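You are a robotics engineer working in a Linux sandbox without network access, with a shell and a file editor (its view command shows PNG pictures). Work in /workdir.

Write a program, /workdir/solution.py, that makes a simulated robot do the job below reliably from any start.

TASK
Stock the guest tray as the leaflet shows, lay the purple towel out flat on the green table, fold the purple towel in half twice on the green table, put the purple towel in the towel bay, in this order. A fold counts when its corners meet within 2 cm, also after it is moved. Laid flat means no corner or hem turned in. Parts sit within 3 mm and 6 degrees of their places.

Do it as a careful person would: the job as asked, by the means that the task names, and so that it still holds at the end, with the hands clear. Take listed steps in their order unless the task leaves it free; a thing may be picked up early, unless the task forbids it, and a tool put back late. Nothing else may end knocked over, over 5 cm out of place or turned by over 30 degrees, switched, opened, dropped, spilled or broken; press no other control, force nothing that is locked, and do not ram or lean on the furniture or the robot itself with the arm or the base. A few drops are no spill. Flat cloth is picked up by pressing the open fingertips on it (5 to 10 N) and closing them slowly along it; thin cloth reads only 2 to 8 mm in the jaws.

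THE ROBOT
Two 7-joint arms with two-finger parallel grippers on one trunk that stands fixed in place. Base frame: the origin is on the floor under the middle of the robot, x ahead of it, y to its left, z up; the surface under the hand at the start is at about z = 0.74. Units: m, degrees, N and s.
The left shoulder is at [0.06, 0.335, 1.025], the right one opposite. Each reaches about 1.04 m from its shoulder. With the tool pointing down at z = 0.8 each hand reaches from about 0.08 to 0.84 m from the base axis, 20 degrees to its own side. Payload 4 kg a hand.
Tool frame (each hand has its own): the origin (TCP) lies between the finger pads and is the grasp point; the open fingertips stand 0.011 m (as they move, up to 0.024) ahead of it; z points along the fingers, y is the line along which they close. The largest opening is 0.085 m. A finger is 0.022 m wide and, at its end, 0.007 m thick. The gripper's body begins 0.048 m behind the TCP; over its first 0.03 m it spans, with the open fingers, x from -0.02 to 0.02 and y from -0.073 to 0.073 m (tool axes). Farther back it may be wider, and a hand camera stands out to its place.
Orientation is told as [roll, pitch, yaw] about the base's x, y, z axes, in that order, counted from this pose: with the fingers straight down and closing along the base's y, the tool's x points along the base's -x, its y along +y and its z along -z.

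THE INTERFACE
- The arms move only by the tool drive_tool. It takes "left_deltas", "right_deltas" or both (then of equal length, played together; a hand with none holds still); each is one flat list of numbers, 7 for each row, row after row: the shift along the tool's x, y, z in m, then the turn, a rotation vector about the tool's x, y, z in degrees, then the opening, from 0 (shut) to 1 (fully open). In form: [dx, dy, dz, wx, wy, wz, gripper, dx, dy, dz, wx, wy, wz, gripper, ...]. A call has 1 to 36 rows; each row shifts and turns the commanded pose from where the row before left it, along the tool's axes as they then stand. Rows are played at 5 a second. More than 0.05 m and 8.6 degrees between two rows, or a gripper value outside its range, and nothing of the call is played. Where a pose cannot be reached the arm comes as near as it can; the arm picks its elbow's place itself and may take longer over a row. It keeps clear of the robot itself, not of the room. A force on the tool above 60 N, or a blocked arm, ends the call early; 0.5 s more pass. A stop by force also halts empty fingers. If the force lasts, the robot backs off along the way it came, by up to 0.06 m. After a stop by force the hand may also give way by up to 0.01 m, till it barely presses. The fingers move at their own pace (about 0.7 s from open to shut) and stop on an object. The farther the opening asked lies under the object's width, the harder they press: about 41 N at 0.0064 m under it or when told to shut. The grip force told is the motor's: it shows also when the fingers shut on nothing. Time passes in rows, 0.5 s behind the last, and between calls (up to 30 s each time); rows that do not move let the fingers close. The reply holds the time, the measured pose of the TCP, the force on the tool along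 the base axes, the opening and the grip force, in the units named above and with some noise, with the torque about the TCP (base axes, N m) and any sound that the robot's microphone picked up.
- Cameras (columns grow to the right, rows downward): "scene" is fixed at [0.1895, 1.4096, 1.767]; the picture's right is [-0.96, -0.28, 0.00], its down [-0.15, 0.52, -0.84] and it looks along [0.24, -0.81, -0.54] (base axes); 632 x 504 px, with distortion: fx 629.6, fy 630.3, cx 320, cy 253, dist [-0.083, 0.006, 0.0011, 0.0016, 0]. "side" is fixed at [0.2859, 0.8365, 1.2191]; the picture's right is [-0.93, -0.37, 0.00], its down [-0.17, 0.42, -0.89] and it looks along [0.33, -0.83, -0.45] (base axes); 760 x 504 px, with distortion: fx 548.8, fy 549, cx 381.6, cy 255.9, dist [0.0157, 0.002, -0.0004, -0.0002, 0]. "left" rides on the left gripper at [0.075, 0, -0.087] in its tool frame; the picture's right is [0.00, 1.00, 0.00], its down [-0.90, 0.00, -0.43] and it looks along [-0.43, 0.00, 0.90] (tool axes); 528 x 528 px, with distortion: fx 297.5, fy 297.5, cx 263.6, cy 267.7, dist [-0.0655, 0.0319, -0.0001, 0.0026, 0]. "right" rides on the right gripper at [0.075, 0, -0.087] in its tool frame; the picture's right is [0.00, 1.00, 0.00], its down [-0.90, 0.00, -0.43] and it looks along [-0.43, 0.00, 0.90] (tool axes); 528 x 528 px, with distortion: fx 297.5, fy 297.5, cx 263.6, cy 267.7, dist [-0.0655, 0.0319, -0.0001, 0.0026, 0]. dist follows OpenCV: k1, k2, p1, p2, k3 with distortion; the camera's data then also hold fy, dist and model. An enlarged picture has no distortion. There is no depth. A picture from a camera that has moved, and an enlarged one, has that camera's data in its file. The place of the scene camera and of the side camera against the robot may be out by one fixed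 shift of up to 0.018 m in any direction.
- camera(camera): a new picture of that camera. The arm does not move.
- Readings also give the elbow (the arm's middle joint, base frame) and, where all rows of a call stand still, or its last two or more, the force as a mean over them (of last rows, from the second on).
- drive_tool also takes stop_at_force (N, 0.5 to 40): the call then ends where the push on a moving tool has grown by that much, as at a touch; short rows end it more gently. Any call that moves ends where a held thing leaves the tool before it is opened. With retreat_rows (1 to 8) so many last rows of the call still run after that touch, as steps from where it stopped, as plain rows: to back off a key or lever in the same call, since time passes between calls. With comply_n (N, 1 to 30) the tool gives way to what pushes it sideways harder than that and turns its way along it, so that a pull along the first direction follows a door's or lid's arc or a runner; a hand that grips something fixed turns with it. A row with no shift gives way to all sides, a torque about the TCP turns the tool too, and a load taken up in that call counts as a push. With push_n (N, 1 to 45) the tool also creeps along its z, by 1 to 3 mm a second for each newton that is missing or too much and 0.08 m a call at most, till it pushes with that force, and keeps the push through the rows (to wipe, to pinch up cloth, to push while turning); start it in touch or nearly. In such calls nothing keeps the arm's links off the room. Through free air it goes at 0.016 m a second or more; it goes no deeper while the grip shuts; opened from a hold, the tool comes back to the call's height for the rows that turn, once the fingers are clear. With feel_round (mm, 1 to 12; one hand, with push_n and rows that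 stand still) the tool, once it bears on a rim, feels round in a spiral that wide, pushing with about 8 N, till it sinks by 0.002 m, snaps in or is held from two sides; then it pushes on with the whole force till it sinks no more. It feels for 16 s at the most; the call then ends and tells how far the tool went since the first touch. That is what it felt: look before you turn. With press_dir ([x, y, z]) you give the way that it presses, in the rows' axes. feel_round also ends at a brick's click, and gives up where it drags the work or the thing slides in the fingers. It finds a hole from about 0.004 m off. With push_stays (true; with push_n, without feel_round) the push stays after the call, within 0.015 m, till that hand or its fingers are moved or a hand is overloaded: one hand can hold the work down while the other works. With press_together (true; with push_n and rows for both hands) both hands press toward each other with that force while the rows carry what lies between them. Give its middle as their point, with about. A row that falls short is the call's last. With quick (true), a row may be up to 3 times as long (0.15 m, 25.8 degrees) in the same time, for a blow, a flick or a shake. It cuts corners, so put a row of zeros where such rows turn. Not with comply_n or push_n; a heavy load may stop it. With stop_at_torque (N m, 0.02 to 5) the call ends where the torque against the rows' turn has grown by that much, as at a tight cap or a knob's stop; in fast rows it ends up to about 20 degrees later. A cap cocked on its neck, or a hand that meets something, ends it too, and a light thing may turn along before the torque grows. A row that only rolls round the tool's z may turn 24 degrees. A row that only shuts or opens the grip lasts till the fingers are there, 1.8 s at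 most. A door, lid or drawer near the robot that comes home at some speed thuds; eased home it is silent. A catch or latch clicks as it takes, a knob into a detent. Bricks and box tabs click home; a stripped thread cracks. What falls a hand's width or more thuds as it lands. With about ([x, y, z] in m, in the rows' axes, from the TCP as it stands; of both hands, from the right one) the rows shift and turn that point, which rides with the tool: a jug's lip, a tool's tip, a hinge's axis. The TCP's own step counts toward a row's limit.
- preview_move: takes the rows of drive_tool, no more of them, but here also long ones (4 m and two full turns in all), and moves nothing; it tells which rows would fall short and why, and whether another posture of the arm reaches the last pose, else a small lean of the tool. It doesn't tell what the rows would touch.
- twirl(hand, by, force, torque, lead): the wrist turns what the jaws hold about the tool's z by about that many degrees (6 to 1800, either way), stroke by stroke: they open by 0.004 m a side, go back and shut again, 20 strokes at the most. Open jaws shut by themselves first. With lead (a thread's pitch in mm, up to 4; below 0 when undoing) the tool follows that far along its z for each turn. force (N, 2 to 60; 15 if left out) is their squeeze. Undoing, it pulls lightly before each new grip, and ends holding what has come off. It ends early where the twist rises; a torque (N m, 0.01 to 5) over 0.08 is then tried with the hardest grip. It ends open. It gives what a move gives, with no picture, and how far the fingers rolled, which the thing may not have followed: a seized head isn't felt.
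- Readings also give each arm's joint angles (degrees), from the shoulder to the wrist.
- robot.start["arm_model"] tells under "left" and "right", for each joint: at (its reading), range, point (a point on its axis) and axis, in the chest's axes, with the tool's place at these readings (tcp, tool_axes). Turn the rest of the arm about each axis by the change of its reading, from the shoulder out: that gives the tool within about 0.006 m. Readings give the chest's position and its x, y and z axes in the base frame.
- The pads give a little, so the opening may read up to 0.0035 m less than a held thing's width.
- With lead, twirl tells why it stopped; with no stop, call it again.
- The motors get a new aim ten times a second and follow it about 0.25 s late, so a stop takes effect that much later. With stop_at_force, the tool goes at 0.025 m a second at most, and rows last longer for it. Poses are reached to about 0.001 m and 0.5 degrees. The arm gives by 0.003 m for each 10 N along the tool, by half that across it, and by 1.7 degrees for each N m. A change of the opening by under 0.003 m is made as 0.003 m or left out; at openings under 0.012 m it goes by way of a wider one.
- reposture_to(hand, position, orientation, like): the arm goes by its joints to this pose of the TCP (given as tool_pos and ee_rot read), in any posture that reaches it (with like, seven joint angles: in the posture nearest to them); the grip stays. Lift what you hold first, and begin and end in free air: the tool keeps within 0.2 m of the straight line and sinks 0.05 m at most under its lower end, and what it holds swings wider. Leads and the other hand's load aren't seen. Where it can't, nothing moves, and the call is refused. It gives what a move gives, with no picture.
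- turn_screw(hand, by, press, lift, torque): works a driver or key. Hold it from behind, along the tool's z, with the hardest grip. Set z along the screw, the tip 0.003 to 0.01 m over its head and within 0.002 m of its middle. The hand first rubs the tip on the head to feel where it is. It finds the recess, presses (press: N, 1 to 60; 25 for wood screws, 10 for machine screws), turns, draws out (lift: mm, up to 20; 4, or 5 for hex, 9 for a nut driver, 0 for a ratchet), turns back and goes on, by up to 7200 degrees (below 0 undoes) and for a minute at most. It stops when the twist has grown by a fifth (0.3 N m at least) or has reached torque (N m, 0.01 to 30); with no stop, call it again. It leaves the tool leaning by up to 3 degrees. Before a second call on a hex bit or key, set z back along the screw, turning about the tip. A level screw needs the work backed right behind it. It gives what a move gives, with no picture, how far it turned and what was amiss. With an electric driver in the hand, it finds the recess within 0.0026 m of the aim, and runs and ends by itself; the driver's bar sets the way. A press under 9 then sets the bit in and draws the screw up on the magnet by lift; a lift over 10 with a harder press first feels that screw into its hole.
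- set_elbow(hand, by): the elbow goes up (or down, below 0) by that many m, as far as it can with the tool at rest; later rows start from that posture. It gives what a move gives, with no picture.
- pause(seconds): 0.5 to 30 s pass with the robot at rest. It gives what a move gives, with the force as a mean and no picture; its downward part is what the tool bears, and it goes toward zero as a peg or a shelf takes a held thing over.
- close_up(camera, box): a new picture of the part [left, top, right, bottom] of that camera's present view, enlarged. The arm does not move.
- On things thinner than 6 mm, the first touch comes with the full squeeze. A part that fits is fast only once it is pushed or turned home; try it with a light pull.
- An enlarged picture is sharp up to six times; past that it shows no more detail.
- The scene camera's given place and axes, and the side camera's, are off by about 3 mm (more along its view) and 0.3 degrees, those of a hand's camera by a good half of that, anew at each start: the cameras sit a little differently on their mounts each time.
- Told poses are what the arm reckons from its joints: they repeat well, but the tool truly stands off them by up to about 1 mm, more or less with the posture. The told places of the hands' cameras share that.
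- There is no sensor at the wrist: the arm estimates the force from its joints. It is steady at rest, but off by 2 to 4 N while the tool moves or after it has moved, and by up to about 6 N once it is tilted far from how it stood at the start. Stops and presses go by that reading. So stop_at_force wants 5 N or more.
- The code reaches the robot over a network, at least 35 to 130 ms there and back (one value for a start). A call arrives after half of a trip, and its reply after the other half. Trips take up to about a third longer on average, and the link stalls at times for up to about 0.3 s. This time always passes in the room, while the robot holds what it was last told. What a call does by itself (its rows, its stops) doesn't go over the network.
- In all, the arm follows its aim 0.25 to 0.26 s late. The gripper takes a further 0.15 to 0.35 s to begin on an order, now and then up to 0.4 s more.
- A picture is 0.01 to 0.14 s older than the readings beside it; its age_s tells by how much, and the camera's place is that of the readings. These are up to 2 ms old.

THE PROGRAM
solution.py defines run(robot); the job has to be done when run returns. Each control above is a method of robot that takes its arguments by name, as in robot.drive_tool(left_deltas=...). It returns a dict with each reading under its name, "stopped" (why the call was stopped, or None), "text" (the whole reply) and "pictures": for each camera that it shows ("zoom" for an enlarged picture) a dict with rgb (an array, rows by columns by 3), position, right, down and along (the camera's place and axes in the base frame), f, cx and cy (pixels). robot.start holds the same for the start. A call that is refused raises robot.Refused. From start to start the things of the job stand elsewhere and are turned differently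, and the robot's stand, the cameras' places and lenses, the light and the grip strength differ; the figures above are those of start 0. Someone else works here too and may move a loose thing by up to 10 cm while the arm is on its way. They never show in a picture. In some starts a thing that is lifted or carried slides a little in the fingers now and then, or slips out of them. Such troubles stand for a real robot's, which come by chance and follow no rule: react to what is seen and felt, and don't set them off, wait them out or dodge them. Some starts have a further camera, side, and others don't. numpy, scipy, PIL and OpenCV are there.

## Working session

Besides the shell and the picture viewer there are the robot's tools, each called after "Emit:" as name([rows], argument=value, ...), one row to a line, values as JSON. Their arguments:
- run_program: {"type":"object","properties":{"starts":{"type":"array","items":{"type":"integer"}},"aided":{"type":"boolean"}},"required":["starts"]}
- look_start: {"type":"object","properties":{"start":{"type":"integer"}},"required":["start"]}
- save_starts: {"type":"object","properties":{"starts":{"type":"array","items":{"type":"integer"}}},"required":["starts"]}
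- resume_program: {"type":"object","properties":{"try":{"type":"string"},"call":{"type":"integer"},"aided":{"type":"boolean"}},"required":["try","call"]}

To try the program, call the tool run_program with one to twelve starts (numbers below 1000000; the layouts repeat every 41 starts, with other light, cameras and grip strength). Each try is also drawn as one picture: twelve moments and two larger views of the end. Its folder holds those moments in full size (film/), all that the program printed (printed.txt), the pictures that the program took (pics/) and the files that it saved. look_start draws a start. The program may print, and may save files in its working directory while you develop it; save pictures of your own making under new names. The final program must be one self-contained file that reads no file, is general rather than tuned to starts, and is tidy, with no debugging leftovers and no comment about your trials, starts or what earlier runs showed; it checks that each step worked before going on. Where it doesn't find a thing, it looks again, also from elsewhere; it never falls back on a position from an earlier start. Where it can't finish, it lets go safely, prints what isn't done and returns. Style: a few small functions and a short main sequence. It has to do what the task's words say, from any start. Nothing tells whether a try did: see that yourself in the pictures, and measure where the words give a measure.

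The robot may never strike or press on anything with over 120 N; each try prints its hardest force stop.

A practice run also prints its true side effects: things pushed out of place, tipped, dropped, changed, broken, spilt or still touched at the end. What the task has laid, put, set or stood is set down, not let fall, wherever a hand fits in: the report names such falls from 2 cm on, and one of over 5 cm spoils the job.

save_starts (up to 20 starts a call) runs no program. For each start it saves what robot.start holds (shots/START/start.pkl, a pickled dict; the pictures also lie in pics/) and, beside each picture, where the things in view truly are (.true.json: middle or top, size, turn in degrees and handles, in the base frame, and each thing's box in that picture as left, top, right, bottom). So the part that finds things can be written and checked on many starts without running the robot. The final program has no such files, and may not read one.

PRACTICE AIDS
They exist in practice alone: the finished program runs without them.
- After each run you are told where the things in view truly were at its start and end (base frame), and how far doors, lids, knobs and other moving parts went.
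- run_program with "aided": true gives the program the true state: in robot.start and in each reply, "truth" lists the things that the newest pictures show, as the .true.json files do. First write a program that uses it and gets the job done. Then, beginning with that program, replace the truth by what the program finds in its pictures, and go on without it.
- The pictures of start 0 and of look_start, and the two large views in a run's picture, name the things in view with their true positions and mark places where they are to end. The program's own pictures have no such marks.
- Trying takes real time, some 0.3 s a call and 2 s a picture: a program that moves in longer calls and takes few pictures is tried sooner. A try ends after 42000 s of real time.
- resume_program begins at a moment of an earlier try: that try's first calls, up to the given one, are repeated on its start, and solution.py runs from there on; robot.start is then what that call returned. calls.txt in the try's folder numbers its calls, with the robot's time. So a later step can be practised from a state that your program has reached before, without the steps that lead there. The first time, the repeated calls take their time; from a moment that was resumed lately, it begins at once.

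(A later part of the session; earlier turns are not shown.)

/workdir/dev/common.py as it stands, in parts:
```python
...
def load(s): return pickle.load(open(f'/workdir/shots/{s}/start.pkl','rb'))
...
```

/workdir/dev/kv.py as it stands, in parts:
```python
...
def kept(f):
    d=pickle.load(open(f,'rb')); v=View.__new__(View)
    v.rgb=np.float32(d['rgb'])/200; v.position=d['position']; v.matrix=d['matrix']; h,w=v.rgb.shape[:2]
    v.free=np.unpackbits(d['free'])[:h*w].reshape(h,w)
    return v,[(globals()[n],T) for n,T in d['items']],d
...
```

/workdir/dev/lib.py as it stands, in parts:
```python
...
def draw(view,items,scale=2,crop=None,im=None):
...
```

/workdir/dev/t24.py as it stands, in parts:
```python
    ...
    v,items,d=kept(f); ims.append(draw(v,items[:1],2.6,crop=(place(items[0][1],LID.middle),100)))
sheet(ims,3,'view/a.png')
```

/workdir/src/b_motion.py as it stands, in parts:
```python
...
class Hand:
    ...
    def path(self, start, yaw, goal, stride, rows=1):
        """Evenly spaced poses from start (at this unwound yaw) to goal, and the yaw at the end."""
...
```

```bash
cd /workdir; cut -c1-230 runs/035_start0/log.txt | head -170
```

```text
[11 10 54] update tray 0.88 [ 595.3 -403.   739. ] yaw 19.9 tilt 0.3
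[11 10 55] update board 0.74 [527.4 349.7 739. ] yaw 87.9 tilt 0.1
[11 10 56] update cup 0.79 [566.1 404.  745.8] yaw 3.2 tilt 0.7
[11 10 57] update lid 0.81 [407.3 394.2 749. ] yaw 4.2 tilt 1.3
[11 10 58] update toothbrush box 0.81 [647.6 360.2 747.3] yaw 88.9 tilt 0.4
[11 10 58] update toothbrush box 0.8 [650.4 420.4 746. ] yaw 87.1 tilt 0.3
[11 10 60] update soap dish 0.85 [366.  253.9 745.5] yaw 49.7 tilt 7.1
[11 10 61] update soap 0.94 [491.2 306.4 746.7] yaw 87.9 tilt 1.2
[11 10 61] update shampoo 0.78 [640.5 285.7 746.9] yaw 2.6 tilt 0.3
[11 10 62] update body wash 0.74 [570.7 288.2 747.6] yaw -1.1 tilt 0.1
[12 10 82] update cup 0.84 [572.7 407.4 744.3] yaw 7.0 tilt 6.3
[12 10 82] relay cup left 0.05 [428.  16. 740.] yaw 0.0 tilt 0.0 grip [ 0.   0.  70.4] yaw -150.0 tilt 180.0
[14 21 91] close cup 0.78 [565.8 403.8 746.7] yaw 5.1 tilt 0.4
[14 21 91]   level 0.79 [566.  404.1 747. ] yaw 3.5 tilt 0.0 TRUE err [1.  0.1 0.5] yaw -92.0 tilt 0 z 0.784
[17 27 109] grip cup 0.056 0.0552 19.7 [-0.2  0.2 -0.1] r[ 0.4 -0.3  0.2] [-5.0, 41.3, 5.9, 91.6, -5.6, 46.9, 156.3]
[19 34 141] in hand cup 0.8 [ 0.1  0.2 -0. ] r[-0.3  0.2  0. ] | slid 0.8 [ 0.1  0.2 -0. ] r[-0.3  0.2  0. ]
[19 34 141]    exp TRUE err [ 0.1 -0.6  0.2] yaw -99.0 tilt 0 z 0.8 fit [ 0.1 -0.6  0.2] y slid [ 0.1 -0.6  0.2] y
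[21 37 155] set down -0.0 [0.2, 0.0, 1.5]
[23 42 171] seat cup 0.4 grip [ 0.   0.  70.4] yaw -30.0 tilt 180.0
[25 48 189] close cup 0.75 [424.6  16.5 738. ] yaw 1.9 tilt 1.9
[25 48 189]   level 0.74 [427.7  16.3 740. ] yaw 3.0 tilt 0.0 TRUE err [-0.3  0.3  0.5] yaw -99.0 tilt 0 z 0.777
[28 53 206] grip cup 0.056 0.0552 20.0 [ 0.5 -0.5  0.1] r[-0.1 -0.1  0.2] [47.9, 41.8, 7.8, 92.5, -7.3, 46.3, -67.2]
[30 58 234] in hand cup 0.81 [ 0.6 -0.2  0. ] r[ 0.  -0.1  0. ] | slid 0.8 [ 0.4 -0.2  0.6] r[0.1 0.  0. ]
[30 58 234]    exp TRUE err [-0.4  1.   0.4] yaw -109.0 tilt 0 z 0.821 fit [0.1 0.8 0.4] yaw  slid [-0.1  0.9 -0.2] y
[30 58 234] tray 0.9 [ 596.3 -403.3  738.9] yaw 19.7 tilt 0.2 moved [10, -4]
[32 60 242] in hand cup 0.83 [0.  0.3 0. ] r[-0.1  0.   0. ] | slid 0.83 [-0.2  0.3  0.6] r[-0.1  0.1  0. ]
[32 60 242]    exp TRUE err [-0.2  0.2  0.5] yaw -109.0 tilt 0 z 0.811 fit [-0.4 -0.   0.5] y slid [-0.6  0.2 -0.1] y
[32 60 242] tray 0.91 [ 596.2 -403.9  739.7] yaw 19.7 tilt 0.1 moved [-3, -3]
[33 61 246]    step [-0.3 -0.3 -0.3] r[-0.1  0.3  0. ]
[34 62 251]    step [0.  1.3 0.3] r[-0.6 -0.1  0. ]
[35 65 265] lowered cup -0.0 [-0.5 -0.6  0. ] r[ 0.  -0.2  0. ] [-1.2, -0.6, 0.1] [12.0, 33.7, 11.5, 106.9, -10.1, 40.4, -34.9]
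[40 69 281] check cup 0.82 [-3, 14, -10] 0.4 one view [-3, 13, -9] 0.5 TRUE err [-0.8  0.7 -0.5] yaw -109.0 tilt 0 z 0.791
[41 69 283] update lid 0.83 [408.2 394.1 748.7] yaw 6.1 tilt 6.4
[41 69 283] relay lid left 0.89 [428.  16. 740.] yaw 0.0 tilt 0.0 grip [-3.1 -5.3 40.2] yaw -120.0 tilt 165.0
[43 72 295] close lid 0.85 [408.3 393.8 748.3] yaw 8.6 tilt 0.3
[43 72 295]   level 0.86 [408.8 394.9 747. ] yaw 8.8 tilt 0.0 TRUE err [0.8 0.9 0. ] yaw 3.0 tilt 0 z 0.761
[46 78 313] grip lid 0.015 0.0156 19.7 [-0.4  0.3  0.1] r[ 0.1  0.2 -0. ] [19.3, 32.1, 23.1, 131.5, 6.7, 12.4, 107.3]
[48 83 342] in hand lid 0.61 [-0.2 -0.2  0.1] r[ 0. -0. -0.] | slid 0.61 [-0.8 -0.4  2.2] r[ 0.1  0.3 -0. ]
[48 83 342]    exp TRUE err [ 1.  -0.3  0. ] yaw -3.0 tilt 0 z 0.774 fit [ 1.2 -0.1 -0. ] y slid [ 2.   0.8 -1.9] y
[50 87 358] set down 0.3 [-0.5, -1.1, 0.4]
[52 92 376] seat lid 0.35 grip [ 0.   0.  39.1] yaw -45.0 tilt 180.0
[54 95 387] close lid 0.78 [426.6  16.3 740.1] yaw 1.2 tilt 1.2
[54 95 387]   level 0.79 [426.5  16.4 740. ] yaw 3.6 tilt 0.0 TRUE err [-1.5  0.4 -0. ] yaw -3.0 tilt 0 z 0.754
[57 101 410] grip lid 0.015 0.0156 19.6 [-0.2 -0.1 -0. ] r[-0.1 -0.1 -0. ] [48.7, 44.8, 8.8, 93.9, -9.3, 42.1, -80.5]
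[59 106 438] in hand lid 0.73 [-0.3 -0.1 -0. ] r[-0.  -0.1  0. ] | slid 0.75 [-0.6 -0.1  0. ] r[-0.  -1.2  0. ]
[59 106 438]    exp TRUE err [ 0.1 -0.1 -0.6] yaw 2.0 tilt 0 z 0.862 fit [-0.1  0.1 -0.6] y slid [-0.1  0.2 -0.7] y
[59 106 438] tray 0.9 [ 596.3 -403.8  739.2] yaw 19.7 tilt 0.1 moved [-1, 2]
[61 108 449] in hand lid 0.74 [-0.2  0.  -0. ] r[-0.  -0.1 -0. ] | slid 0.74 [-0.3  0.  -0.2] r[ 0.  -0.7 -0. ]
[61 108 449]    exp TRUE err [0.2 0.5 0.2] yaw 2.0 tilt 1 z 0.851 fit [0.1 0.6 0.2] yaw  slid [0.1 0.5 0.4] yaw 
[61 108 449] tray 0.9 [ 596.3 -403.6  739.4] yaw 19.7 tilt 0.1 moved [-3, 3]
[62 109 454]    step [ 0.2 -0.5 -0. ] r[-0.1 -0.2  0.1]
[63 110 458]    step [-0.5  0.7 -0. ] r[-0.1 -0.2  0.1]
[64 112 475] lowered lid -1.1 [ 0.1 -0.3  1.1] r[0.3 0.1 0.1] [-1.8, -0.7, 1.8] [12.1, 29.6, 11.4, 105.2, -7.9, 45.5, -37.1]
[69 117 493] check lid 0.73 [3, 6, 5] 2.3 one view [-1, 6, -2] 1.6 TRUE err [-0.1  1.   1.5] yaw 2.0 tilt 0 z 0.836
[70 117 495] relay toothbrush box left 0.21 [428.  16. 740.] yaw 45.0 tilt 0.0 grip [  0.    0.  149.4] yaw 180.0 tilt 180.0
[72 120 505] close toothbrush box 0.86 [649.5 358.9 748.6] yaw 87.8 tilt 0.4
[72 120 506]   level 0.86 [649.5 360.8 747. ] yaw 87.7 tilt 0.0 TRUE err [ 0.5 -0.2  0. ] yaw -92.0 tilt 0 z 0.827
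[75 126 528] grip toothbrush box 0.018 0.0176 21.3 [-0.1 -0.1  0. ] r[-0.3 -0.1 -0.2] [13.1, 47.9, 34.2, 67.0, -25.7, 72.6, 111.8]
[77 132 558] in hand toothbrush box 0.74 [-0.  -0.5 -0. ] r[0.1 0.2 0. ] | slid 0.76 [-0.1 -0.6  1.4] r[ 0.2  0.8 -0. ]
[77 132 558]    exp TRUE err [-0.  -0.6 -0.3] yaw -135.0 tilt 0 z 0.841 fit [ 0.5 -0.7 -0.3] y slid [ 1.  -0.1 -1.7] y
[79 136 573] set down 0.1 [-0.2, 1.0, 2.0]
[81 141 589] seat toothbrush box 0.13 grip [  0.   0. 149.] yaw -90.0 tilt 180.0
[83 144 597] close toothbrush box 0.87 [427.7  16.7 740.8] yaw 45.3 tilt 0.4
[83 144 597]   level 0.86 [428.1  16.5 740. ] yaw 45.3 tilt 0.0 TRUE err [ 0.1 -0.5  0. ] yaw -135.0 tilt 0 z 0.82
[86 149 611] grip toothbrush box 0.024 0.0236 19.2 [ 0.4  0.6 -0.6] r[ 0.  -0.1  0.4] [46.1, 34.9, 5.0, 88.1, -3.6, 57.2, -85.1]
[88 154 631] in hand toothbrush box 0.79 [-0.6  0.2  0. ] r[-0.1 -0.1  0. ] | slid 0.8 [-1.2  0.   2.1] r[0.1 0.6 0.1]
[88 154 631]    exp TRUE err [ 0.6 -0.4  0.3] yaw -160.0 tilt 0 z 0.863 fit [0.5 0.  0.3] yaw  slid [-0.2  1.4 -1.8] y
[88 154 632] tray 0.9 [ 595.9 -403.9  739.5] yaw 19.7 tilt 0.0 moved [-6, -1]
[90 156 639] in hand toothbrush box 0.79 [-0.   0.1  0. ] r[-0.1  0.   0. ] | slid 0.81 [-0.5  0.1  1.6] r[0.1 0.5 0. ]
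[90 156 639]    exp TRUE err [-0.   0.3 -0.5] yaw -160.0 tilt 0 z 0.854 fit [-0.   0.4 -0.5] y slid [-0.6  1.4 -2.1] y
[90 156 639] tray 0.9 [ 595.9 -403.8  739.3] yaw 19.7 tilt 0.0 moved [-1, 3]
[91 157 645]    step [ 0.2 -0.7 -1. ] r[ 0.2 -0.   0.3]
[92 158 651]    step [0.3 0.1 0.6] r[ 0.2 -0.  -0.2]
[93 160 662] lowered toothbrush box 20.4 [ -0.5  -1.1 -20.4] r[ 0.2 -0.  -0.2] [1.2, 0.7, -0.7] [16.0, 33.0, 14.5, 87.0, -9.2, 60.9, -69.4]
[95 161 671] in hand toothbrush box 0.77 [0.1 0.1 0. ] r[-0.2 -0.3 -0. ] | slid 0.8 [-0.5 -0.1  1.9] r[ 0.1  0.3 -0. ]
[95 161 671]    exp TRUE err [-0.2  0.  -0.1] yaw -161.0 tilt 1 z 0.854 fit [ 0.1 -0.4 -0.1] y slid [-0.6  0.8 -2. ] y
[95 161 671] tray 0.9 [ 595.7 -403.8  739.1] yaw 19.7 tilt 0.1 moved [-3, 2]
[96 163 677]    step [-0.7 -0.9 -0.2] r[ 0.1 -0.3 -0.2]
[97 163 681]    step [ 0.3  0.6 -0.1] r[0.  0.2 0.3]
[98 168 701] lowered toothbrush box 0.7 [ 0.1 -1.3 -0.7] r[ 0.  -0.1 -0.2] [-0.3, 0.5, 0.2] [16.1, 34.4, 14.4, 88.7, -9.5, 57.7, -69.2]
[103 172 721] check toothbrush box 0.79 [10, -3, 2] 0.3 one view [14, -6, 10] 0.1 TRUE err [-0.7 -0.7  0.2] yaw -160.0 tilt 0 z 0.825
[104 172 724] update toothbrush box 0.85 [661.5 423.4 745.7] yaw 87.1 tilt 3.6
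[104 172 724] relay toothbrush box left 0.26 [428.  16. 740.] yaw 105.0 tilt 0.0 grip [  0.    0.  149.4] yaw 180.0 tilt 180.0
[107 181 756] close toothbrush box 0.9 [652.8 424.5 748.6] yaw 87.2 tilt 1.6
[107 181 756]   level 0.87 [651.5 421.2 747. ] yaw 87.8 tilt 0.0 TRUE err [0.5 0.2 0. ] yaw -92.0 tilt 0 z 0.827
[110 187 777] grip toothbrush box 0.018 0.0176 19.3 [-0.2  0.3  0.6] r[-0.  -0.   0.3] [8.9, 49.8, 39.1, 65.4, -30.0, 74.3, 120.2]
[112 195 813] in hand toothbrush box 0.77 [-0.1  0.1  0. ] r[-0.   0.3 -0. ] | slid 0.79 [-0.1  0.1  1. ] r[-0.1  0.6  0. ]
[112 195 813]    exp TRUE err [-0.1  0.2  0.2] yaw -75.0 tilt 0 z 0.841 fit [-0.3  0.7  0.2] y slid [-0.4  1.2 -0.8] y
[114 198 827] set down -0.1 [2.0, 1.6, 2.3]
[116 203 843] seat toothbrush box 1.56 grip [  0.    0.  149.4] yaw -0.0 tilt 180.0
[118 206 855] close toothbrush box 0.9 [426.8  17.2 741.6] yaw 104.6 tilt 0.4
[118 206 855]   level 0.89 [427.2  17.2 740. ] yaw 105.4 tilt 0.0 TRUE err [-0.8  1.3  0. ] yaw -75.0 tilt 0 z 0.82
[121 212 869] grip toothbrush box 0.018 0.0176 21.5 [ 0.7  0.5 -0.5] r[-0.1  0.2  0. ] [30.7, 36.9, -20.6, 87.3, 14.2, 58.2, 50.4]
[123 217 892] in hand toothbrush box 0.74 [-0.6 -0.3  0. ] r[0.  0.1 0. ] | slid 0.74 [-0.9 -0.4  1.2] r[ 0.   0.5 -0.1]
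[123 217 892]    exp TRUE err [ 0.7  1.  -0.7] yaw -160.0 tilt 0 z 0.864 fit [-0.1  1.  -0.7] y slid [-0.9  0.8 -1.9] y
[123 217 892] tray 0.87 [ 596.5 -403.1  739.3] yaw 19.8 tilt 0.0 moved [7, 10]
[125 219 898] in hand toothbrush box 0.73 [ 0.2 -0.2  0. ] r[0.  0.1 0. ] | slid 0.74 [-0.3 -0.6  1.2] r[0.2 0.4 0.1]
[125 219 898]    exp TRUE err [-0.5  1.2 -0.8] yaw -160.0 tilt 0 z 0.855 fit [-0.5  1.4 -0.8] y slid [-1.4  1.3 -2. ] y
[125 219 898] tray 0.87 [ 596.3 -402.8  739.2] yaw 19.8 tilt 0.0 moved [-4, 2]
[126 220 902]    step [ 1.8 -0.3  0. ] r[0.3 0.5 0.3]
[127 221 906]    step [ 0.6  0.7 -0.1] r[-0.2  0.  -0.3]
[128 225 924] lowered toothbrush box -0.1 [-0.6  0.2  0.1] r[-0.1 -0.2  0.2] [-1.0, 0.4, 0.7] [9.2, 41.8, 0.9, 73.4, -0.5, 64.9, 11.3]
[133 229 939] check toothbrush box 0.81 [-3, 3, -5] 0.5 one view [5, -2, 6] 0.4 TRUE err [-0.   1.7 -0.5] yaw -160.0 tilt 0 z 0.825
[134 229 941] update soap dish 0.84 [364.9 251.8 743.7] yaw 48.8 tilt 8.4
[134 229 941] relay soap dish left 2.14 [428.  16. 740.] yaw 45.0 tilt 0.0 grip [ 4.9 -0.  29.3] yaw -0.0 tilt 165.0
[137 240 964] close soap dish 0.86 [367.6 253.8 745.1] yaw 49.9 tilt 8.0
[137 240 964]   level 0.74 [362.8 251.4 740. ] yaw 50.2 tilt 0.0 TRUE err [-3.2 -2.6 -6. ] yaw 50.0 tilt 8 z 0.755
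[140 246 978] grip soap dish 0.05 0.05 19.8 [-0.1  0.2 -0.2] r[ 0.1 -0.4  0.3] [32.3, 38.7, 42.9, 131.6, -63.9, 41.9, 13.7]
[142 250 1000] in hand soap dish 0.83 [-0.6 -0.4  0.1] r[ 0.  -0.4 -0.1] | slid 0.84 [ 0.2 -0.3 -0.9] r[ 0.1  0.  -0. ]
[142 250 1000]    exp TRUE err [ 0.5  0.  -1.3] yaw 45.0 tilt 0 z 0.772 fit [-0.1 -0.1 -1.2] y slid [ 0.6  0.5 -0.4] y
[144 254 1020] set down -0.9 [1.5, -1.2, 3.2]
[146 262 1044] seat soap dish 3.34 grip [ 0.   0.  23.1] yaw -90.0 tilt 180.0
[148 267 1060] close soap dish 0.89 [427.4  16.2 738.6] yaw 45.0 tilt 0.6
[148 267 1060]   level 0.87 [428.1  15.6 740. ] yaw 45.1 tilt 0.0 TRUE err [ 0.1 -0.4 -0. ] yaw 45.0 tilt 0 z 0.749
[151 273 1077] grip soap dish 0.074 0.074 19.4 [-0.4  0.2 -0.1] r[ 0.2 -0.2  0.1] [47.5, 46.3, 7.2, 94.5, -8.5, 39.6, -80.9]
[153 280 1110] in hand soap dish 0.86 [0.5 0.  0. ] r[-0.   0.2 -0.1] | slid 0.88 [-0.1  0.2  0.8] r[-0.1 -0.3  0. ]
[153 280 1110]    exp TRUE err [ 0.1 -0.9  0.5] yaw 20.0 tilt 0 z 0.793 fit [ 0.3 -1.4  0.4] y slid [-0.1 -0.9 -0.3] y
[153 280 1110] tray 0.87 [ 596.1 -404.3  739.7] yaw 19.7 tilt 0.0 moved [-4, -16]
[155 282 1116] in hand soap dish 0.87 [-0.   0.1  0. ] r[-0.   0.1 -0. ] | slid 0.88 [-0.4 -0.1  0.5] r[-0.1 -0.3 -0. ]
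[155 282 1116]    exp TRUE err [ 0.3 -0.4 -0.6] yaw 20.0 tilt 0 z 0.783 fit [ 0.3 -0.4 -0.6] y slid [ 0.3  0.  -1.1] y
[155 282 1116] tray 0.85 [ 595.7 -404.   739.1] yaw 19.6 tilt 0.1 moved [-5, 4]
[156 283 1120]    step [ 0.8  0.6 -0.6] r[-0.1  0.2 -0.2]
[157 284 1123]    step [-0.3 -0.6  0.1] r[-0.  -0.2  0.3]
[158 286 1133] lowered soap dish -1.0 [-0.2  0.4  1. ] r[-0.1  0.2  0.3] [-0.2, -0.4, 0.2] [6.5, 40.9, 16.2, 103.5, -17.6, 38.2, -50.8]
[163 290 1150] check soap dish 0.91 [-5, 13, -19] 0.6 one view [-5, 12, -17] 0.2 TRUE err [-0.4  0.4 -0.9] yaw 19.0 tilt 0 z 0.769
[164 290 1151] update soap 0.93 [492.8 306.2 745.8] yaw 88.6 tilt 4.2
[164 290 1152] relay soap left 0.51 [428.  16. 740.] yaw 30.0 tilt 0.0 grip [ 0.   0.  33.1] yaw -90.0 tilt 180.0
[166 296 1164] close soap 0.97 [492.  306.8 745.7] yaw 87.8 tilt 2.2
[166 296 1164]   level 0.97 [492.8 306.6 747. ] yaw 87.8 tilt 0.0 TRUE err [ 0.8  0.6 -0. ] yaw -92.0 tilt 0 z 0.759
[169 302 1179] grip soap 0.062 0.062 19.3 [-0.   0.7 -1.1] r[0.2 0.  0.1] [27.4, 42.6, 36.3, 109.5, -37.9, 40.4, 33.9]
[171 307 1199] in hand soap 0.96 [-0.8 -0.1  0. ] r[0.  0.3 0. ] | slid 0.96 [-2.  -0.1  1.3] r[ 0.1 -1.3 -0.1]
[171 307 1199]    exp TRUE err [ 0.9 -1.2 -0.2] yaw -150.0 tilt 0 z 0.774 fit [ 0.5 -0.4 -0.2] y slid [ 0.1  0.3 -1.5] y
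[173 311 1211] set down -0.2 [-0.1, 1.1, 1.1]
[175 316 1225] seat soap 2.26 grip [ 0.   0.  33.1] yaw -90.0 tilt 180.0
[177 319 1234] close soap 0.96 [426.8  17.  737. ] yaw 30.4 tilt 4.2
[177 319 1234]   level 0.95 [428.2  15.6 740. ] yaw 31.2 tilt 0.0 TRUE err [ 0.2  0.6 -0. ] yaw -150.0 tilt 0 z 0.752
[180 325 1247] grip soap 0.062 0.0624 19.1 [ 0.1  0.2 -0. ] r[-0.1  0.2 -0.4] [50.7, 45.6, 12.1, 94.0, -12.7, 41.9, -91.0]
[182 332 1276] in hand soap 0.88 [-0.3  0.1  0. ] r[0.  0.2 0. ] | slid 0.94 [-2.7 -0.1  2.5] r[-0.3 -4.5  0.3]
[182 332 1276]    exp TRUE err [ 0.2 -0.4 -0.4] yaw -161.0 tilt 0 z 0.807 fit [-0.  -0.1 -0.4] y slid [-0.3  1.3 -3. ] y
[182 332 1276] tray 0.85 [ 595.6 -403.8  739.1] yaw 19.5 tilt 0.1 moved [-3, 8]
[184 334 1282] in hand soap 0.92 [ 0.  -0.1  0. ] r[-0.   0.2  0.1] | slid 0.93 [-3.2 -0.3  2.9] r[-0.2 -8.3  0.4]
[184 334 1282]    exp TRUE err [0.1 0.5 0.2] yaw -161.0 tilt 0 z 0.799 fit [0.2 0.6 0.2] yaw  slid [-0.1  2.  -2.8] y
[184 334 1282] tray 0.85 [ 596.  -403.4  739.3] yaw 19.5 tilt 0.1 moved [2, 8]
[185 335 1286]    step [-0.4  0.5  0.2] r[ 0.1  0.2 -0.1]
[186 336 1290]    step [ 0.3 -0.5 -0.9] r[ 0.1 -0.3  0. ]
[187 339 1304] lowered soap 0.2 [-0.5  0.4 -0.2] r[-0.  -0.2  0. ] [0.1, -1.0, 0.3] [7.8, 39.6, 18.2, 102.9, -18.3, 40.6, -49.9]
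[192 343 1318] check soap 0.93 [-16, 19, -14] 0.2 one view [-13, 8, -9] 0.5 TRUE err [-1.2  2.  -1.4] yaw -161.0 tilt 0 z 0.776
[193 343 1320] update shampoo 0.79 [640.6 285.4 746.4] yaw 3.3 tilt 0.5
[193 343 1320] relay shampoo left 0.01 [428.  16. 740.] yaw 0.0 tilt 0.0 grip [ 0.   0.  72.4] yaw -150.0 tilt 180.0
[195 347 1330] close shampoo 0.88 [641.6 286.1 747.9] yaw 2.0 tilt 0.0
[195 347 1330]   level 0.88 [641.9 286.3 747. ] yaw 2.5 tilt 0.0 TRUE err [1.  0.3 0. ] yaw -92.0 tilt 0 z 0.79
[198 354 1347] grip shampoo 0.03 0.03 18.0 [-0.4 -0.   0.1] r[ 0.1  0.3 -0.2] [11.2, 49.8, 14.1, 73.4, -13.0, 58.5, 151.4]
[200 359 1368] in hand shampoo 0.85 [ 0.3  0.  -0. ] r[-0.2  0.3 -0. ] | slid 0.85 [ 0.5  0.  -0.1] r[-0.2  0.4 -0. ]
[200 359 1368]    exp TRUE err [ 0.7  0.  -0.1] yaw -96.0 tilt 0 z 0.803 fit [ 0.7 -0.1 -0.1] y slid [ 0.6 -0.2  0. ] y
[202 363 1379] set down 0.1 [-1.1, 0.2, 2.0]
[206 371 1401] close shampoo 0.87 [426.8  15.8 739.3] yaw -1.4 tilt 0.1
[206 371 1401]   level 0.87 [427.   15.6 740. ] yaw -1.7 tilt 0.0 TRUE err [-1.  -0.4 -0. ] yaw -96.0 tilt 0 z 0.783
[206 371 1401] label [427.   15.6 740. ] yaw -151.0 tilt 0.0 TRUE err [-1.  -0.4 -0. ] yaw -96.0 tilt 0 z 0.783
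[208 376 1415] close shampoo 0.86 [426.3  16.2 739.5] yaw -149.7 tilt 0.2
[208 376 1415]   level 0.86 [426.6  16.3 740. ] yaw -151.2 tilt 0.0 TRUE err [-1.4  0.3 -0. ] yaw -96.0 tilt 0 z 0.783
[208 376 1415] label [426.6  16.3 740. ] yaw -94.0 tilt 0.0 TRUE err [-1.4  0.3 -0. ] yaw -96.0 tilt 0 z 0.783
[210 379 1422] close shampoo 0.85 [426.3  15.7 739.5] yaw -93.8 tilt 0.3
[210 379 1422]   level 0.85 [426.4  15.8 740. ] yaw -94.2 tilt 0.0 TRUE err [-1.6 -0.2 -0. ] yaw -96.0 tilt 0 z 0.783
[210 379 1422] label [426.4  15.8 740. ] yaw -95.0 tilt 0.0 TRUE err [-1.6 -0.2 -0. ] yaw -96.0 tilt 0 z 0.783
[210 379 1422] seat shampoo 0.94 grip [ 0.   0.  72.4] yaw -90.0 tilt 180.0
[211 381 1426] elbow right 0.037 [17.2, 44.5, -46.0, 87.9, 34.7, 62.6, 103.7]
[212 383 1430]    -> [33.2, 37.1, -16.5, 88.6, 12.2, 56.1, 121.5]
[213 383 1432] close shampoo 0.86 [426.4  15.5 739.6] yaw -95.1 tilt 0.3
[213 383 1432]   level 0.86 [426.5  15.6 740. ] yaw -93.8 tilt 0.0 TRUE err [-1.4 -0.4 -0. ] yaw -96.0 tilt 0 z 0.783
[216 389 1445] grip shampoo 0.03 0.0292 18.8 [-0.7  0.1 -0.2] r[-0.4 -0.   0.2] [33.2, 42.6, -15.8, 92.5, 14.3, 46.6, 120.0]
```

View /workdir/runs/035_start15/film.png

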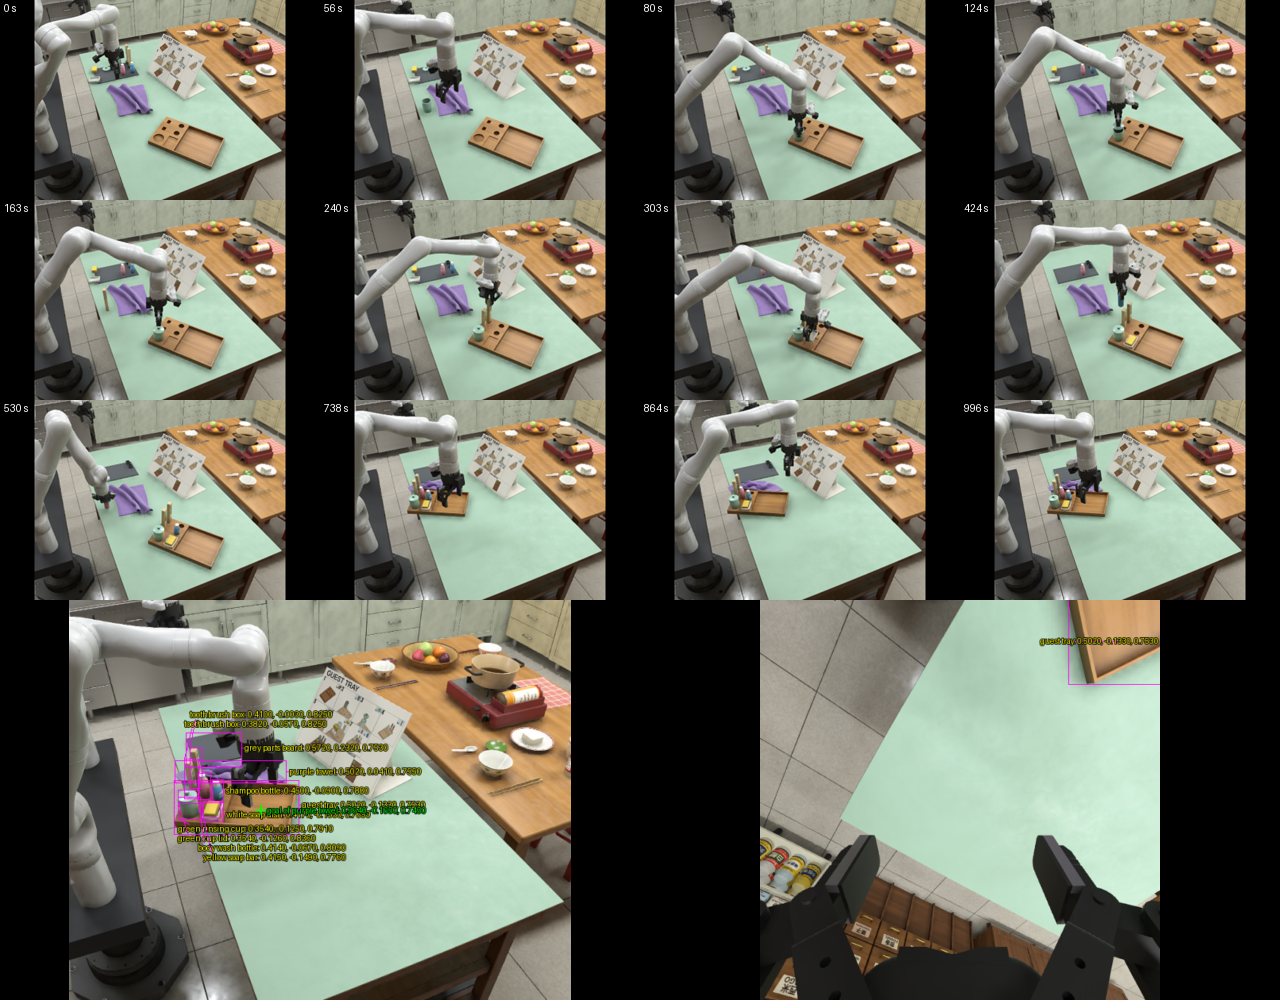

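```bash
cd /workdir && grep -nE "Trouble|tray [0-9]|stopped|GAVE|TRUTH|lowered|relay|seat |set down" runs/035_start15/log.txt | cut -c1-210 | sed -n 38,120p
```

```text
139:[178 313 1265] relay soap left 1.38 [ 420. -160.  740.] yaw 60.0 tilt 0.0 grip [-0.  -4.2 33.7] yaw -90.0 tilt 165.0
147:[188 337 1342] set down -0.1 [-0.2, 1.4, 2.5]
148:[190 342 1357] seat soap 2.31 grip [ 0.   0.  33.1] yaw -90.0 tilt 180.0
154:[198 361 1418] tray 0.85 [ 745.  -578.5  739.8] yaw 38.6 tilt 0.0 moved [-1, 4]
157:[200 363 1423] tray 0.83 [ 744.9 -578.6  739.5] yaw 38.6 tilt 0.0 moved [-1, 0]
160:[203 368 1443] lowered soap 0.1 [ 1.4  0.  -0.1] r[ 0.   0.1 -0.2] [-0.1, 0.1, 0.9] [-14.9, 59.0, 16.1, 57.5, -15.1, 65.2, -21.3]
163:[209 372 1456] relay shampoo left 0.01 [ 420. -160.  740.] yaw 0.0 tilt 0.0 grip [ 0.   0.  72.4] yaw -150.0 tilt 180.0
169:[218 392 1519] set down 0.1 [-1.0, 1.3, 3.1]
173:[222 401 1540] seat shampoo 1.4 grip [ 0.   0.  72.4] yaw -90.0 tilt 180.0
179:[231 428 1609] tray 0.84 [ 745.  -578.   739.7] yaw 38.7 tilt 0.0 moved [-1, 8]
182:[233 429 1614] tray 0.85 [ 744.9 -578.2  739.2] yaw 38.7 tilt 0.0 moved [-3, -1]
185:[236 435 1635] lowered shampoo 0.1 [ 0.1 -0.2 -0.1] r[ 0.  -0.   0.3] [0.0, 1.1, 1.3] [-14.3, 64.3, 6.2, 40.4, -5.7, 76.0, -33.2]
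188:[242 439 1651] relay body wash left 3.12 [ 398.5 -197.2  755. ] yaw 150.0 tilt 90.0 grip [ 0.  10.7 71.1] yaw 90.0 tilt 150.0
194:[252 467 1728] set down -0.5 [-2.8, 3.2, 2.3]
195:[254 473 1743] relay body wash right 3.01 [420. -64. 740.] yaw 90.0 tilt 0.0 grip [-14.5   0.   66.4] yaw -0.0 tilt 135.0
201:[263 493 1805] set down 2.1 [0.8, -0.1, -1.3]
205:[266 499 1822] seat body wash 4.52 grip [-10.4  -2.8  71.1] yaw 15.0 tilt 150.0
213:[275 522 1886] tray 0.51 [ 735.6 -567.2  740. ] yaw 38.6 tilt 0.0 moved [-95, 113]
214:[275 522 1886] Trouble: Trouble('the tray is no longer where it was')
217:[280 535 1930] set down 0.2 [0.5, -0.4, 1.0]
218:[293 548 1977] update tray 0.52 [ 744.4 -579.7  739.2] yaw 38.7 tilt 0.2
224:[296 558 2007] seat body wash 3.37 grip [-5.5 -1.5 73.1] yaw -165.0 tilt 165.0
230:[304 576 2056] tray 0.46 [ 744.8 -578.   739. ] yaw 38.5 tilt 0.2 moved [4, 17]
231:[304 576 2056] Trouble: Trouble('the tray is no longer where it was')
234:[309 589 2097] set down 0.1 [2.0, -0.6, 1.3]
235:[322 606 2148] update tray 0.63 [ 743.7 -579.5  739.2] yaw 38.7 tilt 0.2
241:[325 614 2173] seat body wash 3.32 grip [-5.5 -1.5 73.1] yaw -165.0 tilt 165.0
247:[333 631 2231] tray 0.56 [ 745.1 -577.8  738.8] yaw 38.6 tilt 0.2 moved [13, 17]
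248:[333 631 2231] Trouble: Trouble('the tray is no longer where it was')
251:[338 645 2291] set down -0.0 [1.5, 1.2, 0.8]
252:[352 664 2348] update tray 0.63 [ 830.6 -688.9  739.6] yaw -141.6 tilt 0.0
258:[355 673 2371] seat body wash 3.24 grip [  2.8 -10.4  71.1] yaw -75.0 tilt 150.0
264:[363 691 2439] tray 0.32 [ 822.7 -675.8  739.6] yaw -141.8 tilt 0.0 moved [-78, 131]
265:[363 691 2439] Trouble: Trouble('the tray is no longer where it was')
266:[365 700 2528] stopped: stopped in row 4 (right hand): the force on the tool passed its limit at 77 N (the readings are from after the stop); the commanded pose is now the measured one []
267:[367 704 2550] TRUTH moved body wash bottle [0.427, -0.073, 0.809] -137.0 1
273:[381 726 2654] TRUTH moved guest tray [0.502, -0.134, 0.753] 62.0 0
274:[381 726 2654] TRUTH moved shampoo bottle [0.451, -0.091, 0.788] 62.0 0
275:[381 726 2654] TRUTH moved toothbrush box [0.383, -0.057, 0.825] -119.0 0
276:[381 726 2654] TRUTH moved toothbrush box [0.403, -0.005, 0.826] -118.0 6
279:[382 726 2656] Trouble: Trouble('the body wash is no longer where it was')
280:[382 726 2656] GAVE UP seat the body wash
281:[393 738 2731] update tray 0.68 [ 502.4 -133.2  738.8] yaw 62.2 tilt 0.1
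287:[397 749 2769] stopped: the left hand fell short ['left hand out of reach, approached as far as the arm can: row 5 (row 5: the arm would meet the other arm; short by 0.021 m and 2.0 degrees)']
288:[397 749 2769] Trouble: Trouble('the left hand fell short')
289:[399 752 2780] stopped: the left hand fell short ['left hand out of reach, approached as far as the arm can: row 3 (row 3: the arm would meet the other arm; short by 0.006 m and 0.0 degrees)']
290:[399 752 2780] Trouble: Trouble('the left hand fell short')
291:[401 754 2790] stopped: the left hand fell short ['left hand out of reach, approached as far as the arm can: row 1 (row 1: the arm would meet the other arm; short by 0.017 m and 0.0 degrees)']
292:[401 754 2790] Trouble: Trouble('the left hand fell short')
293:[403 756 2798] stopped: the left hand fell short ['left hand out of reach, approached as far as the arm can: row 1 (row 1: the arm would meet the other arm; short by 0.017 m and 0.0 degrees)']
294:[403 756 2798] Trouble: Trouble('the left hand fell short')
295:[405 758 2805] stopped: the left hand fell short ['left hand out of reach, approached as far as the arm can: row 1 (row 1: the arm would meet the other arm; short by 0.017 m and 0.0 degrees)']
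296:[405 758 2805] Trouble: Trouble('the left hand fell short')
297:[405 758 2805] GAVE UP lay the towel flat and fold it
298:[407 760 2811] stopped: the left hand fell short ['left hand out of reach, approached as far as the arm can: row 1 (row 1: the arm would meet the other arm; short by 0.017 m and 0.0 degrees)']
299:[408 761 2815] stopped: stopped in row 4 (left hand): the force on the tool passed its limit at 60 N (the readings are from after the stop); the commanded pose is now the measured one []
300:[408 761 2815] Trouble: Trouble('stopped in row 4 (left hand): the force on the tool passed its limit at 60 N (the readings are from after the stop); the commanded pose is now the measured one')
301:[417 770 2842] update tray 0.72 [ 502.  -133.1  738.6] yaw 62.3 tilt 0.1
306:[420 775 2855] Trouble: Trouble('the towel is not folded in half')
307:[429 783 2882] update tray 0.71 [ 502.2 -133.6  738.6] yaw 62.3 tilt 0.1
312:[432 791 2907] Trouble: Trouble('the towel is not folded in half')
313:[441 799 2934] update tray 0.7 [ 502.1 -133.3  739. ] yaw 62.4 tilt 0.1
318:[444 806 2960] Trouble: Trouble('the towel is not folded in half')
319:[453 815 2987] update tray 0.67 [ 502.3 -133.4  738.7] yaw 62.3 tilt 0.2
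324:[456 819 3000] Trouble: Trouble('the towel is not folded in half')
325:[456 819 3000] GAVE UP fold the towel again
326:[465 828 3032] update tray 0.72 [ 501.9 -133.1  738.7] yaw 62.3 tilt 0.2
329:[467 832 3043] tray 0.87 [ 502.5 -133.   738.9] yaw 62.3 tilt 0.2 moved [6, 1]
332:[470 836 3054] Trouble: Trouble('the towel is not folded in half twice')
333:[479 846 3080] update tray 0.72 [ 502.  -133.6  738.8] yaw 62.4 tilt 0.0
336:[481 853 3100] tray 0.87 [ 502.7 -133.4  739.1] yaw 62.3 tilt 0.0 moved [7, 2]
339:[484 857 3110] Trouble: Trouble('the towel is not folded in half twice')
340:[493 866 3132] update tray 0.7 [ 502.2 -133.3  738.9] yaw 62.4 tilt 0.0
343:[495 870 3140] tray 0.87 [ 502.5 -132.8  738.7] yaw 62.3 tilt 0.0 moved [3, 5]
346:[498 874 3150] Trouble: Trouble('the towel is not folded in half twice')
347:[507 882 3175] update tray 0.68 [ 502.2 -133.1  738.7] yaw 62.4 tilt 0.0
350:[509 887 3186] tray 0.87 [ 502.7 -133.1  738.6] yaw 62.3 tilt 0.0 moved [5, 0]
353:[512 891 3198] Trouble: Trouble('the towel is not folded in half twice')
354:[521 899 3226] update tray 0.72 [ 501.7 -133.1  739. ] yaw 62.3 tilt 0.1
357:[523 904 3237] tray 0.87 [ 502.5 -132.9  739. ] yaw 62.3 tilt 0.1 moved [8, 3]
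360:[526 908 3249] Trouble: Trouble('the towel is not folded in half twice')
361:[526 908 3249] GAVE UP put the towel in the bay
362:[535 916 3276] update tray 0.71 [ 502.  -133.7  739. ] yaw 62.4 tilt 0.0
```

```bash
cd /workdir && for s in 0 10 11 13 20 24; do echo == $s; grep -E "\] tray [0-9]" runs/035_start$s/log.txt | awk '{printf "%s:%s ", substr($1,2), $5}'; echo; done; ls runs/035_start15/*.pkl | tr '\n' ' ' | sed 's#runs/035_start15/##g'
```

```text
== 0
30:0.9 32:0.91 59:0.9 61:0.9 88:0.9 90:0.9 95:0.9 123:0.87 125:0.87 153:0.87 155:0.85 182:0.85 184:0.85 219:0.85 221:0.85 255:0.57 283:0.79 285:0.76 337:0.88 354:0.8 
== 10
30:0.9 32:0.9 59:0.89 61:0.89 88:0.89 90:0.89 95:0.9 123:0.85 125:0.85 130:0.86 135:0.86 140:0.85 170:0.87 172:0.85 199:0.86 201:0.85 316:0.85 318:0.85 336:0.47 366:0.4 396:0.21 424:0.52 548:0.87 565:0.81 
== 11
31:0.9 33:0.9 60:0.89 62:0.89 89:0.89 91:0.89 96:0.89 124:0.85 126:0.83 153:0.85 155:0.83 182:0.85 184:0.83 226:0.84 228:0.83 263:0.7 265:0.69 314:0.9 333:0.67 
== 13
30:0.89 32:0.89 59:0.87 61:0.88 88:0.86 90:0.87 118:0.8 120:0.81 125:0.8 130:0.8 135:0.79 140:0.8 170:0.85 172:0.83 177:0.83 205:0.85 207:0.83 237:0.84 239:0.84 275:0.58 302:0.72 304:0.55 331:0.79 333:0.75 376:0.87 393:0.71 
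== 20
30:0.91 32:0.91 78:0.9 80:0.9 108:0.9 110:0.89 115:0.89 144:0.8 146:0.8 151:0.79 156:0.8 161:0.83 166:0.83 171:0.83 201:0.81 203:0.81 250:0.85 252:0.84 257:0.85 284:0.85 286:0.83 320:0.84 322:0.84 352:0.53 382:0.73 384:0.71 434:0.9 451:0.63 
== 24
264:0.92 266:0.91 314:0.91 316:0.91 389:0.81 391:0.8 396:0.81 427:0.8 429:0.79 777:0.81 779:0.8 784:0.79 789:0.81 794:0.82 799:0.82 804:0.82 843:0.82 845:0.81 850:0.81 855:0.83 860:0.83 865:0.83 870:0.84 909:0.82 911:0.82 916:0.81 921:0.82 926:0.81 931:0.81 936:0.81 975:0.82 977:0.81 982:0.81 987:0.83 992:0.82 997:0.83 1002:0.82 1042:0.82 1044:0.81 1049:0.8 1090:0.78 1092:0.77 1123:0.76 1125:0.74 1278:0.87 1292:0.87 1306:0.87 1320:0.87 1334:0.87 1348:0.87 1359:0.87 1370:0.87 1381:0.88 1392:0.87 
s011.pkl s293.pkl s322.pkl s352.pkl s377.pkl s417.pkl s429.pkl s441.pkl s453.pkl s479.pkl s493.pkl s507.pkl s521.pkl s546.pkl s557.pkl s568.pkl s579.pkl v014_cup_close.pkl v020_cup_relay.pkl v026_cup_close.pkl v032_cup_seat.pkl v034_cup_seat.pkl v042_cup_check0.pkl v042_cup_check1.pkl v045_lid_close.pkl v050_lid_relay.pkl v056_lid_close.pkl v061_lid_seat.pkl v063_lid_seat.pkl v071_lid_check0.pkl v071_lid_check1.pkl v074_toothbrushbox_close.pkl v080_toothbrushbox_relay.pkl v086_toothbrushbox_close.pkl v091_toothbrushbox_seat.pkl v093_toothbrushbox_seat.pkl v101_toothbrushbox_check0.pkl v101_toothbrushbox_check1.pkl v104_toothbrushbox_close.pkl v109_toothbrushbox_relay.pkl v115_toothbrushbox_close.pkl v120_toothbrushbox_seat.pkl v122_toothbrushbox_seat.pkl v127_toothbrushbox_seat.pkl v132_toothbrushbox_seat.pkl v137_toothbrushbox_seat.pkl v145_toothbrushbox_check0.pkl v145_toothbrushbox_check1.pkl v150_soapdish_close.pkl v155_soapdish_relay.pkl v161_soapdish_close.pkl v167_soapdish_seat.pkl v169_soapdish_seat.pkl v177_soapdish_check0.pkl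 v177_soapdish_check1.pkl v181_soap_close.pkl v186_soap_relay.pkl v192_soap_close.pkl v198_soap_seat.pkl v200_soap_seat.pkl v208_soap_check0.pkl v208_soap_check1.pkl v211_shampoo_close.pkl v216_shampoo_relay.pkl v222_shampoo_close.pkl v225_shampoo_close.pkl v231_shampoo_seat.pkl v233_shampoo_seat.pkl v241_shampoo_check0.pkl v241_shampoo_check1.pkl v244_bodywash_close.pkl v250_bodywash_relay.pkl v256_bodywash_close.pkl v261_bodywash_relay.pkl v266_bodywash_close.pkl v269_bodywash_close.pkl v275_bodywash_seat.pkl v278_bodywash_relay.pkl v296_bodywash_close.pkl v298_bodywash_close.pkl v304_bodywash_seat.pkl v307_bodywash_relay.pkl v325_bodywash_close.pkl v327_bodywash_close.pkl v333_bodywash_seat.pkl v336_bodywash_relay.pkl v355_bodywash_close.pkl v357_bodywash_close.pkl v363_bodywash_seat.pkl v380_bodywash_close.pkl v382_bodywash_close.pkl w396.pkl w420.pkl w432.pkl w444.pkl w456.pkl w470.pkl w484.pkl w498.pkl w512.pkl w526.pkl w537.pkl w548.pkl w559.pkl w570.pkl w581.pkl 
```

```bash
cd /workdir && cat dev/kv.py; cat > dev/t28.py <<'E'
import sys; sys.path.insert(0,'dev')
from lib import *
from kv import kept
ims=[]
for f in sys.argv[1:]:
    v,d=kept(f)[:2] if isinstance(kept(f),tuple) else (kept(f),None)
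    d=pickle.load(open(f,'rb'))
    im=draw(v,[(globals()[n],F) for n,F in d['items']],scale=1)
    cv2.putText(im,f.split('start')[1][:22],(4,16),0,0.5,(255,255,0),1)
    ims.append(im)
while len(ims)%3: ims.append(ims[0]*0)
cv2.imwrite('view/a.png',np.vstack([np.hstack(ims[i:i+3]) for i in range(0,len(ims),3)])[...,::-1])
E
python3 dev/t28.py runs/035_start0/v255*seat.pkl runs/035_start10/v336*seat.pkl runs/035_start10/v396*seat.pkl runs/035_start15/v275*seat.pkl runs/035_start15/v304*seat.pkl runs/035_start13/v304*seat.pkl; grep -hE "\] seat (body|sham)" runs/035_start{0,10,11,13,20}/log.txt
```

```text
# contact sheet of kept views: python3 dev/kv.py out.png scale file...
import sys; exec(open('/workdir/dev/lib.py').read())
def kept(f):
    d=pickle.load(open(f,'rb')); v=View.__new__(View)
    v.rgb=np.float32(d['rgb'])/200; v.position=d['position']; v.matrix=d['matrix']; h,w=v.rgb.shape[:2]
    v.free=np.unpackbits(d['free'])[:h*w].reshape(h,w)
    return v,[(globals()[n],T) for n,T in d['items']],d
if __name__=='__main__':
    out=sys.argv[1]; sc=float(sys.argv[2]); ims=[]
    for f in sys.argv[3:]:
        v,items,d=kept(f); im=draw(v,items,sc); cv2.putText(im,f.split('/',1)[1][:40],(4,14),0,0.45,(255,255,0),1); ims.append(im)
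    n=min(len(ims),int(1700//ims[0].shape[1]))
    while len(ims)%n: ims.append(ims[0]*0)
    cv2.imwrite(out,np.vstack([np.hstack(ims[i:i+n]) for i in range(0,len(ims),n)])[...,::-1])
[210 379 1422] seat shampoo 0.94 grip [ 0.   0.  72.4] yaw -90.0 tilt 180.0
[247 447 1606] seat body wash 2.34 grip [ 0.   0.  72.4] yaw -135.0 tilt 180.0
[276 506 1771] seat body wash 1.71 grip [ 0.   0.  72.4] yaw -135.0 tilt 180.0
[210 360 1399] seat shampoo 2.47 grip [-5.  -2.9 73.1] yaw 30.0 tilt 165.0
[228 384 1468] seat shampoo 2.47 grip [-5.  -2.9 73.1] yaw 30.0 tilt 165.0
[276 465 1729] seat shampoo 0.74 grip [ 0.   0.  72.4] yaw -90.0 tilt 180.0
[308 530 1926] seat shampoo 0.32 grip [ 0.   0.  72.4] yaw -90.0 tilt 180.0
[327 558 2023] seat body wash 2.76 grip [-5.  -2.9 73.1] yaw -150.0 tilt 165.0
[358 630 2240] seat body wash 2.18 grip [-5.  -2.9 73.1] yaw -150.0 tilt 165.0
[388 695 2464] seat body wash 1.11 grip [-5.  -2.9 73.1] yaw -150.0 tilt 165.0
[417 752 2623] seat body wash 1.1 grip [-5.  -2.9 73.1] yaw -150.0 tilt 165.0
[446 808 2810] seat body wash 1.1 grip [-5.  -2.9 73.1] yaw -150.0 tilt 165.0
[218 393 1509] seat shampoo 1.17 grip [ 0.   0.  72.4] yaw -90.0 tilt 180.0
[255 457 1685] seat body wash 2.47 grip [ 0.   0.  72.4] yaw 45.0 tilt 180.0
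[229 396 1510] seat shampoo 0.55 grip [ 0.   0.  72.4] yaw -90.0 tilt 180.0
[267 466 1697] seat body wash 2.02 grip [ 0.   0.  72.4] yaw -135.0 tilt 180.0
[295 519 1841] seat body wash 1.86 grip [ 0.   0.  72.4] yaw -135.0 tilt 180.0
[324 569 1989] seat body wash 1.91 grip [ 0.   0.  72.4] yaw -90.0 tilt 180.0
[312 542 1864] seat shampoo 1.15 grip [ 0.   0.  72.4] yaw -90.0 tilt 180.0
[344 598 2055] seat body wash 2.26 grip [ 0.   0.  72.4] yaw -90.0 tilt 180.0
[374 651 2221] seat body wash 2.45 grip [ 0.   0.  72.4] yaw 45.0 tilt 180.0
```

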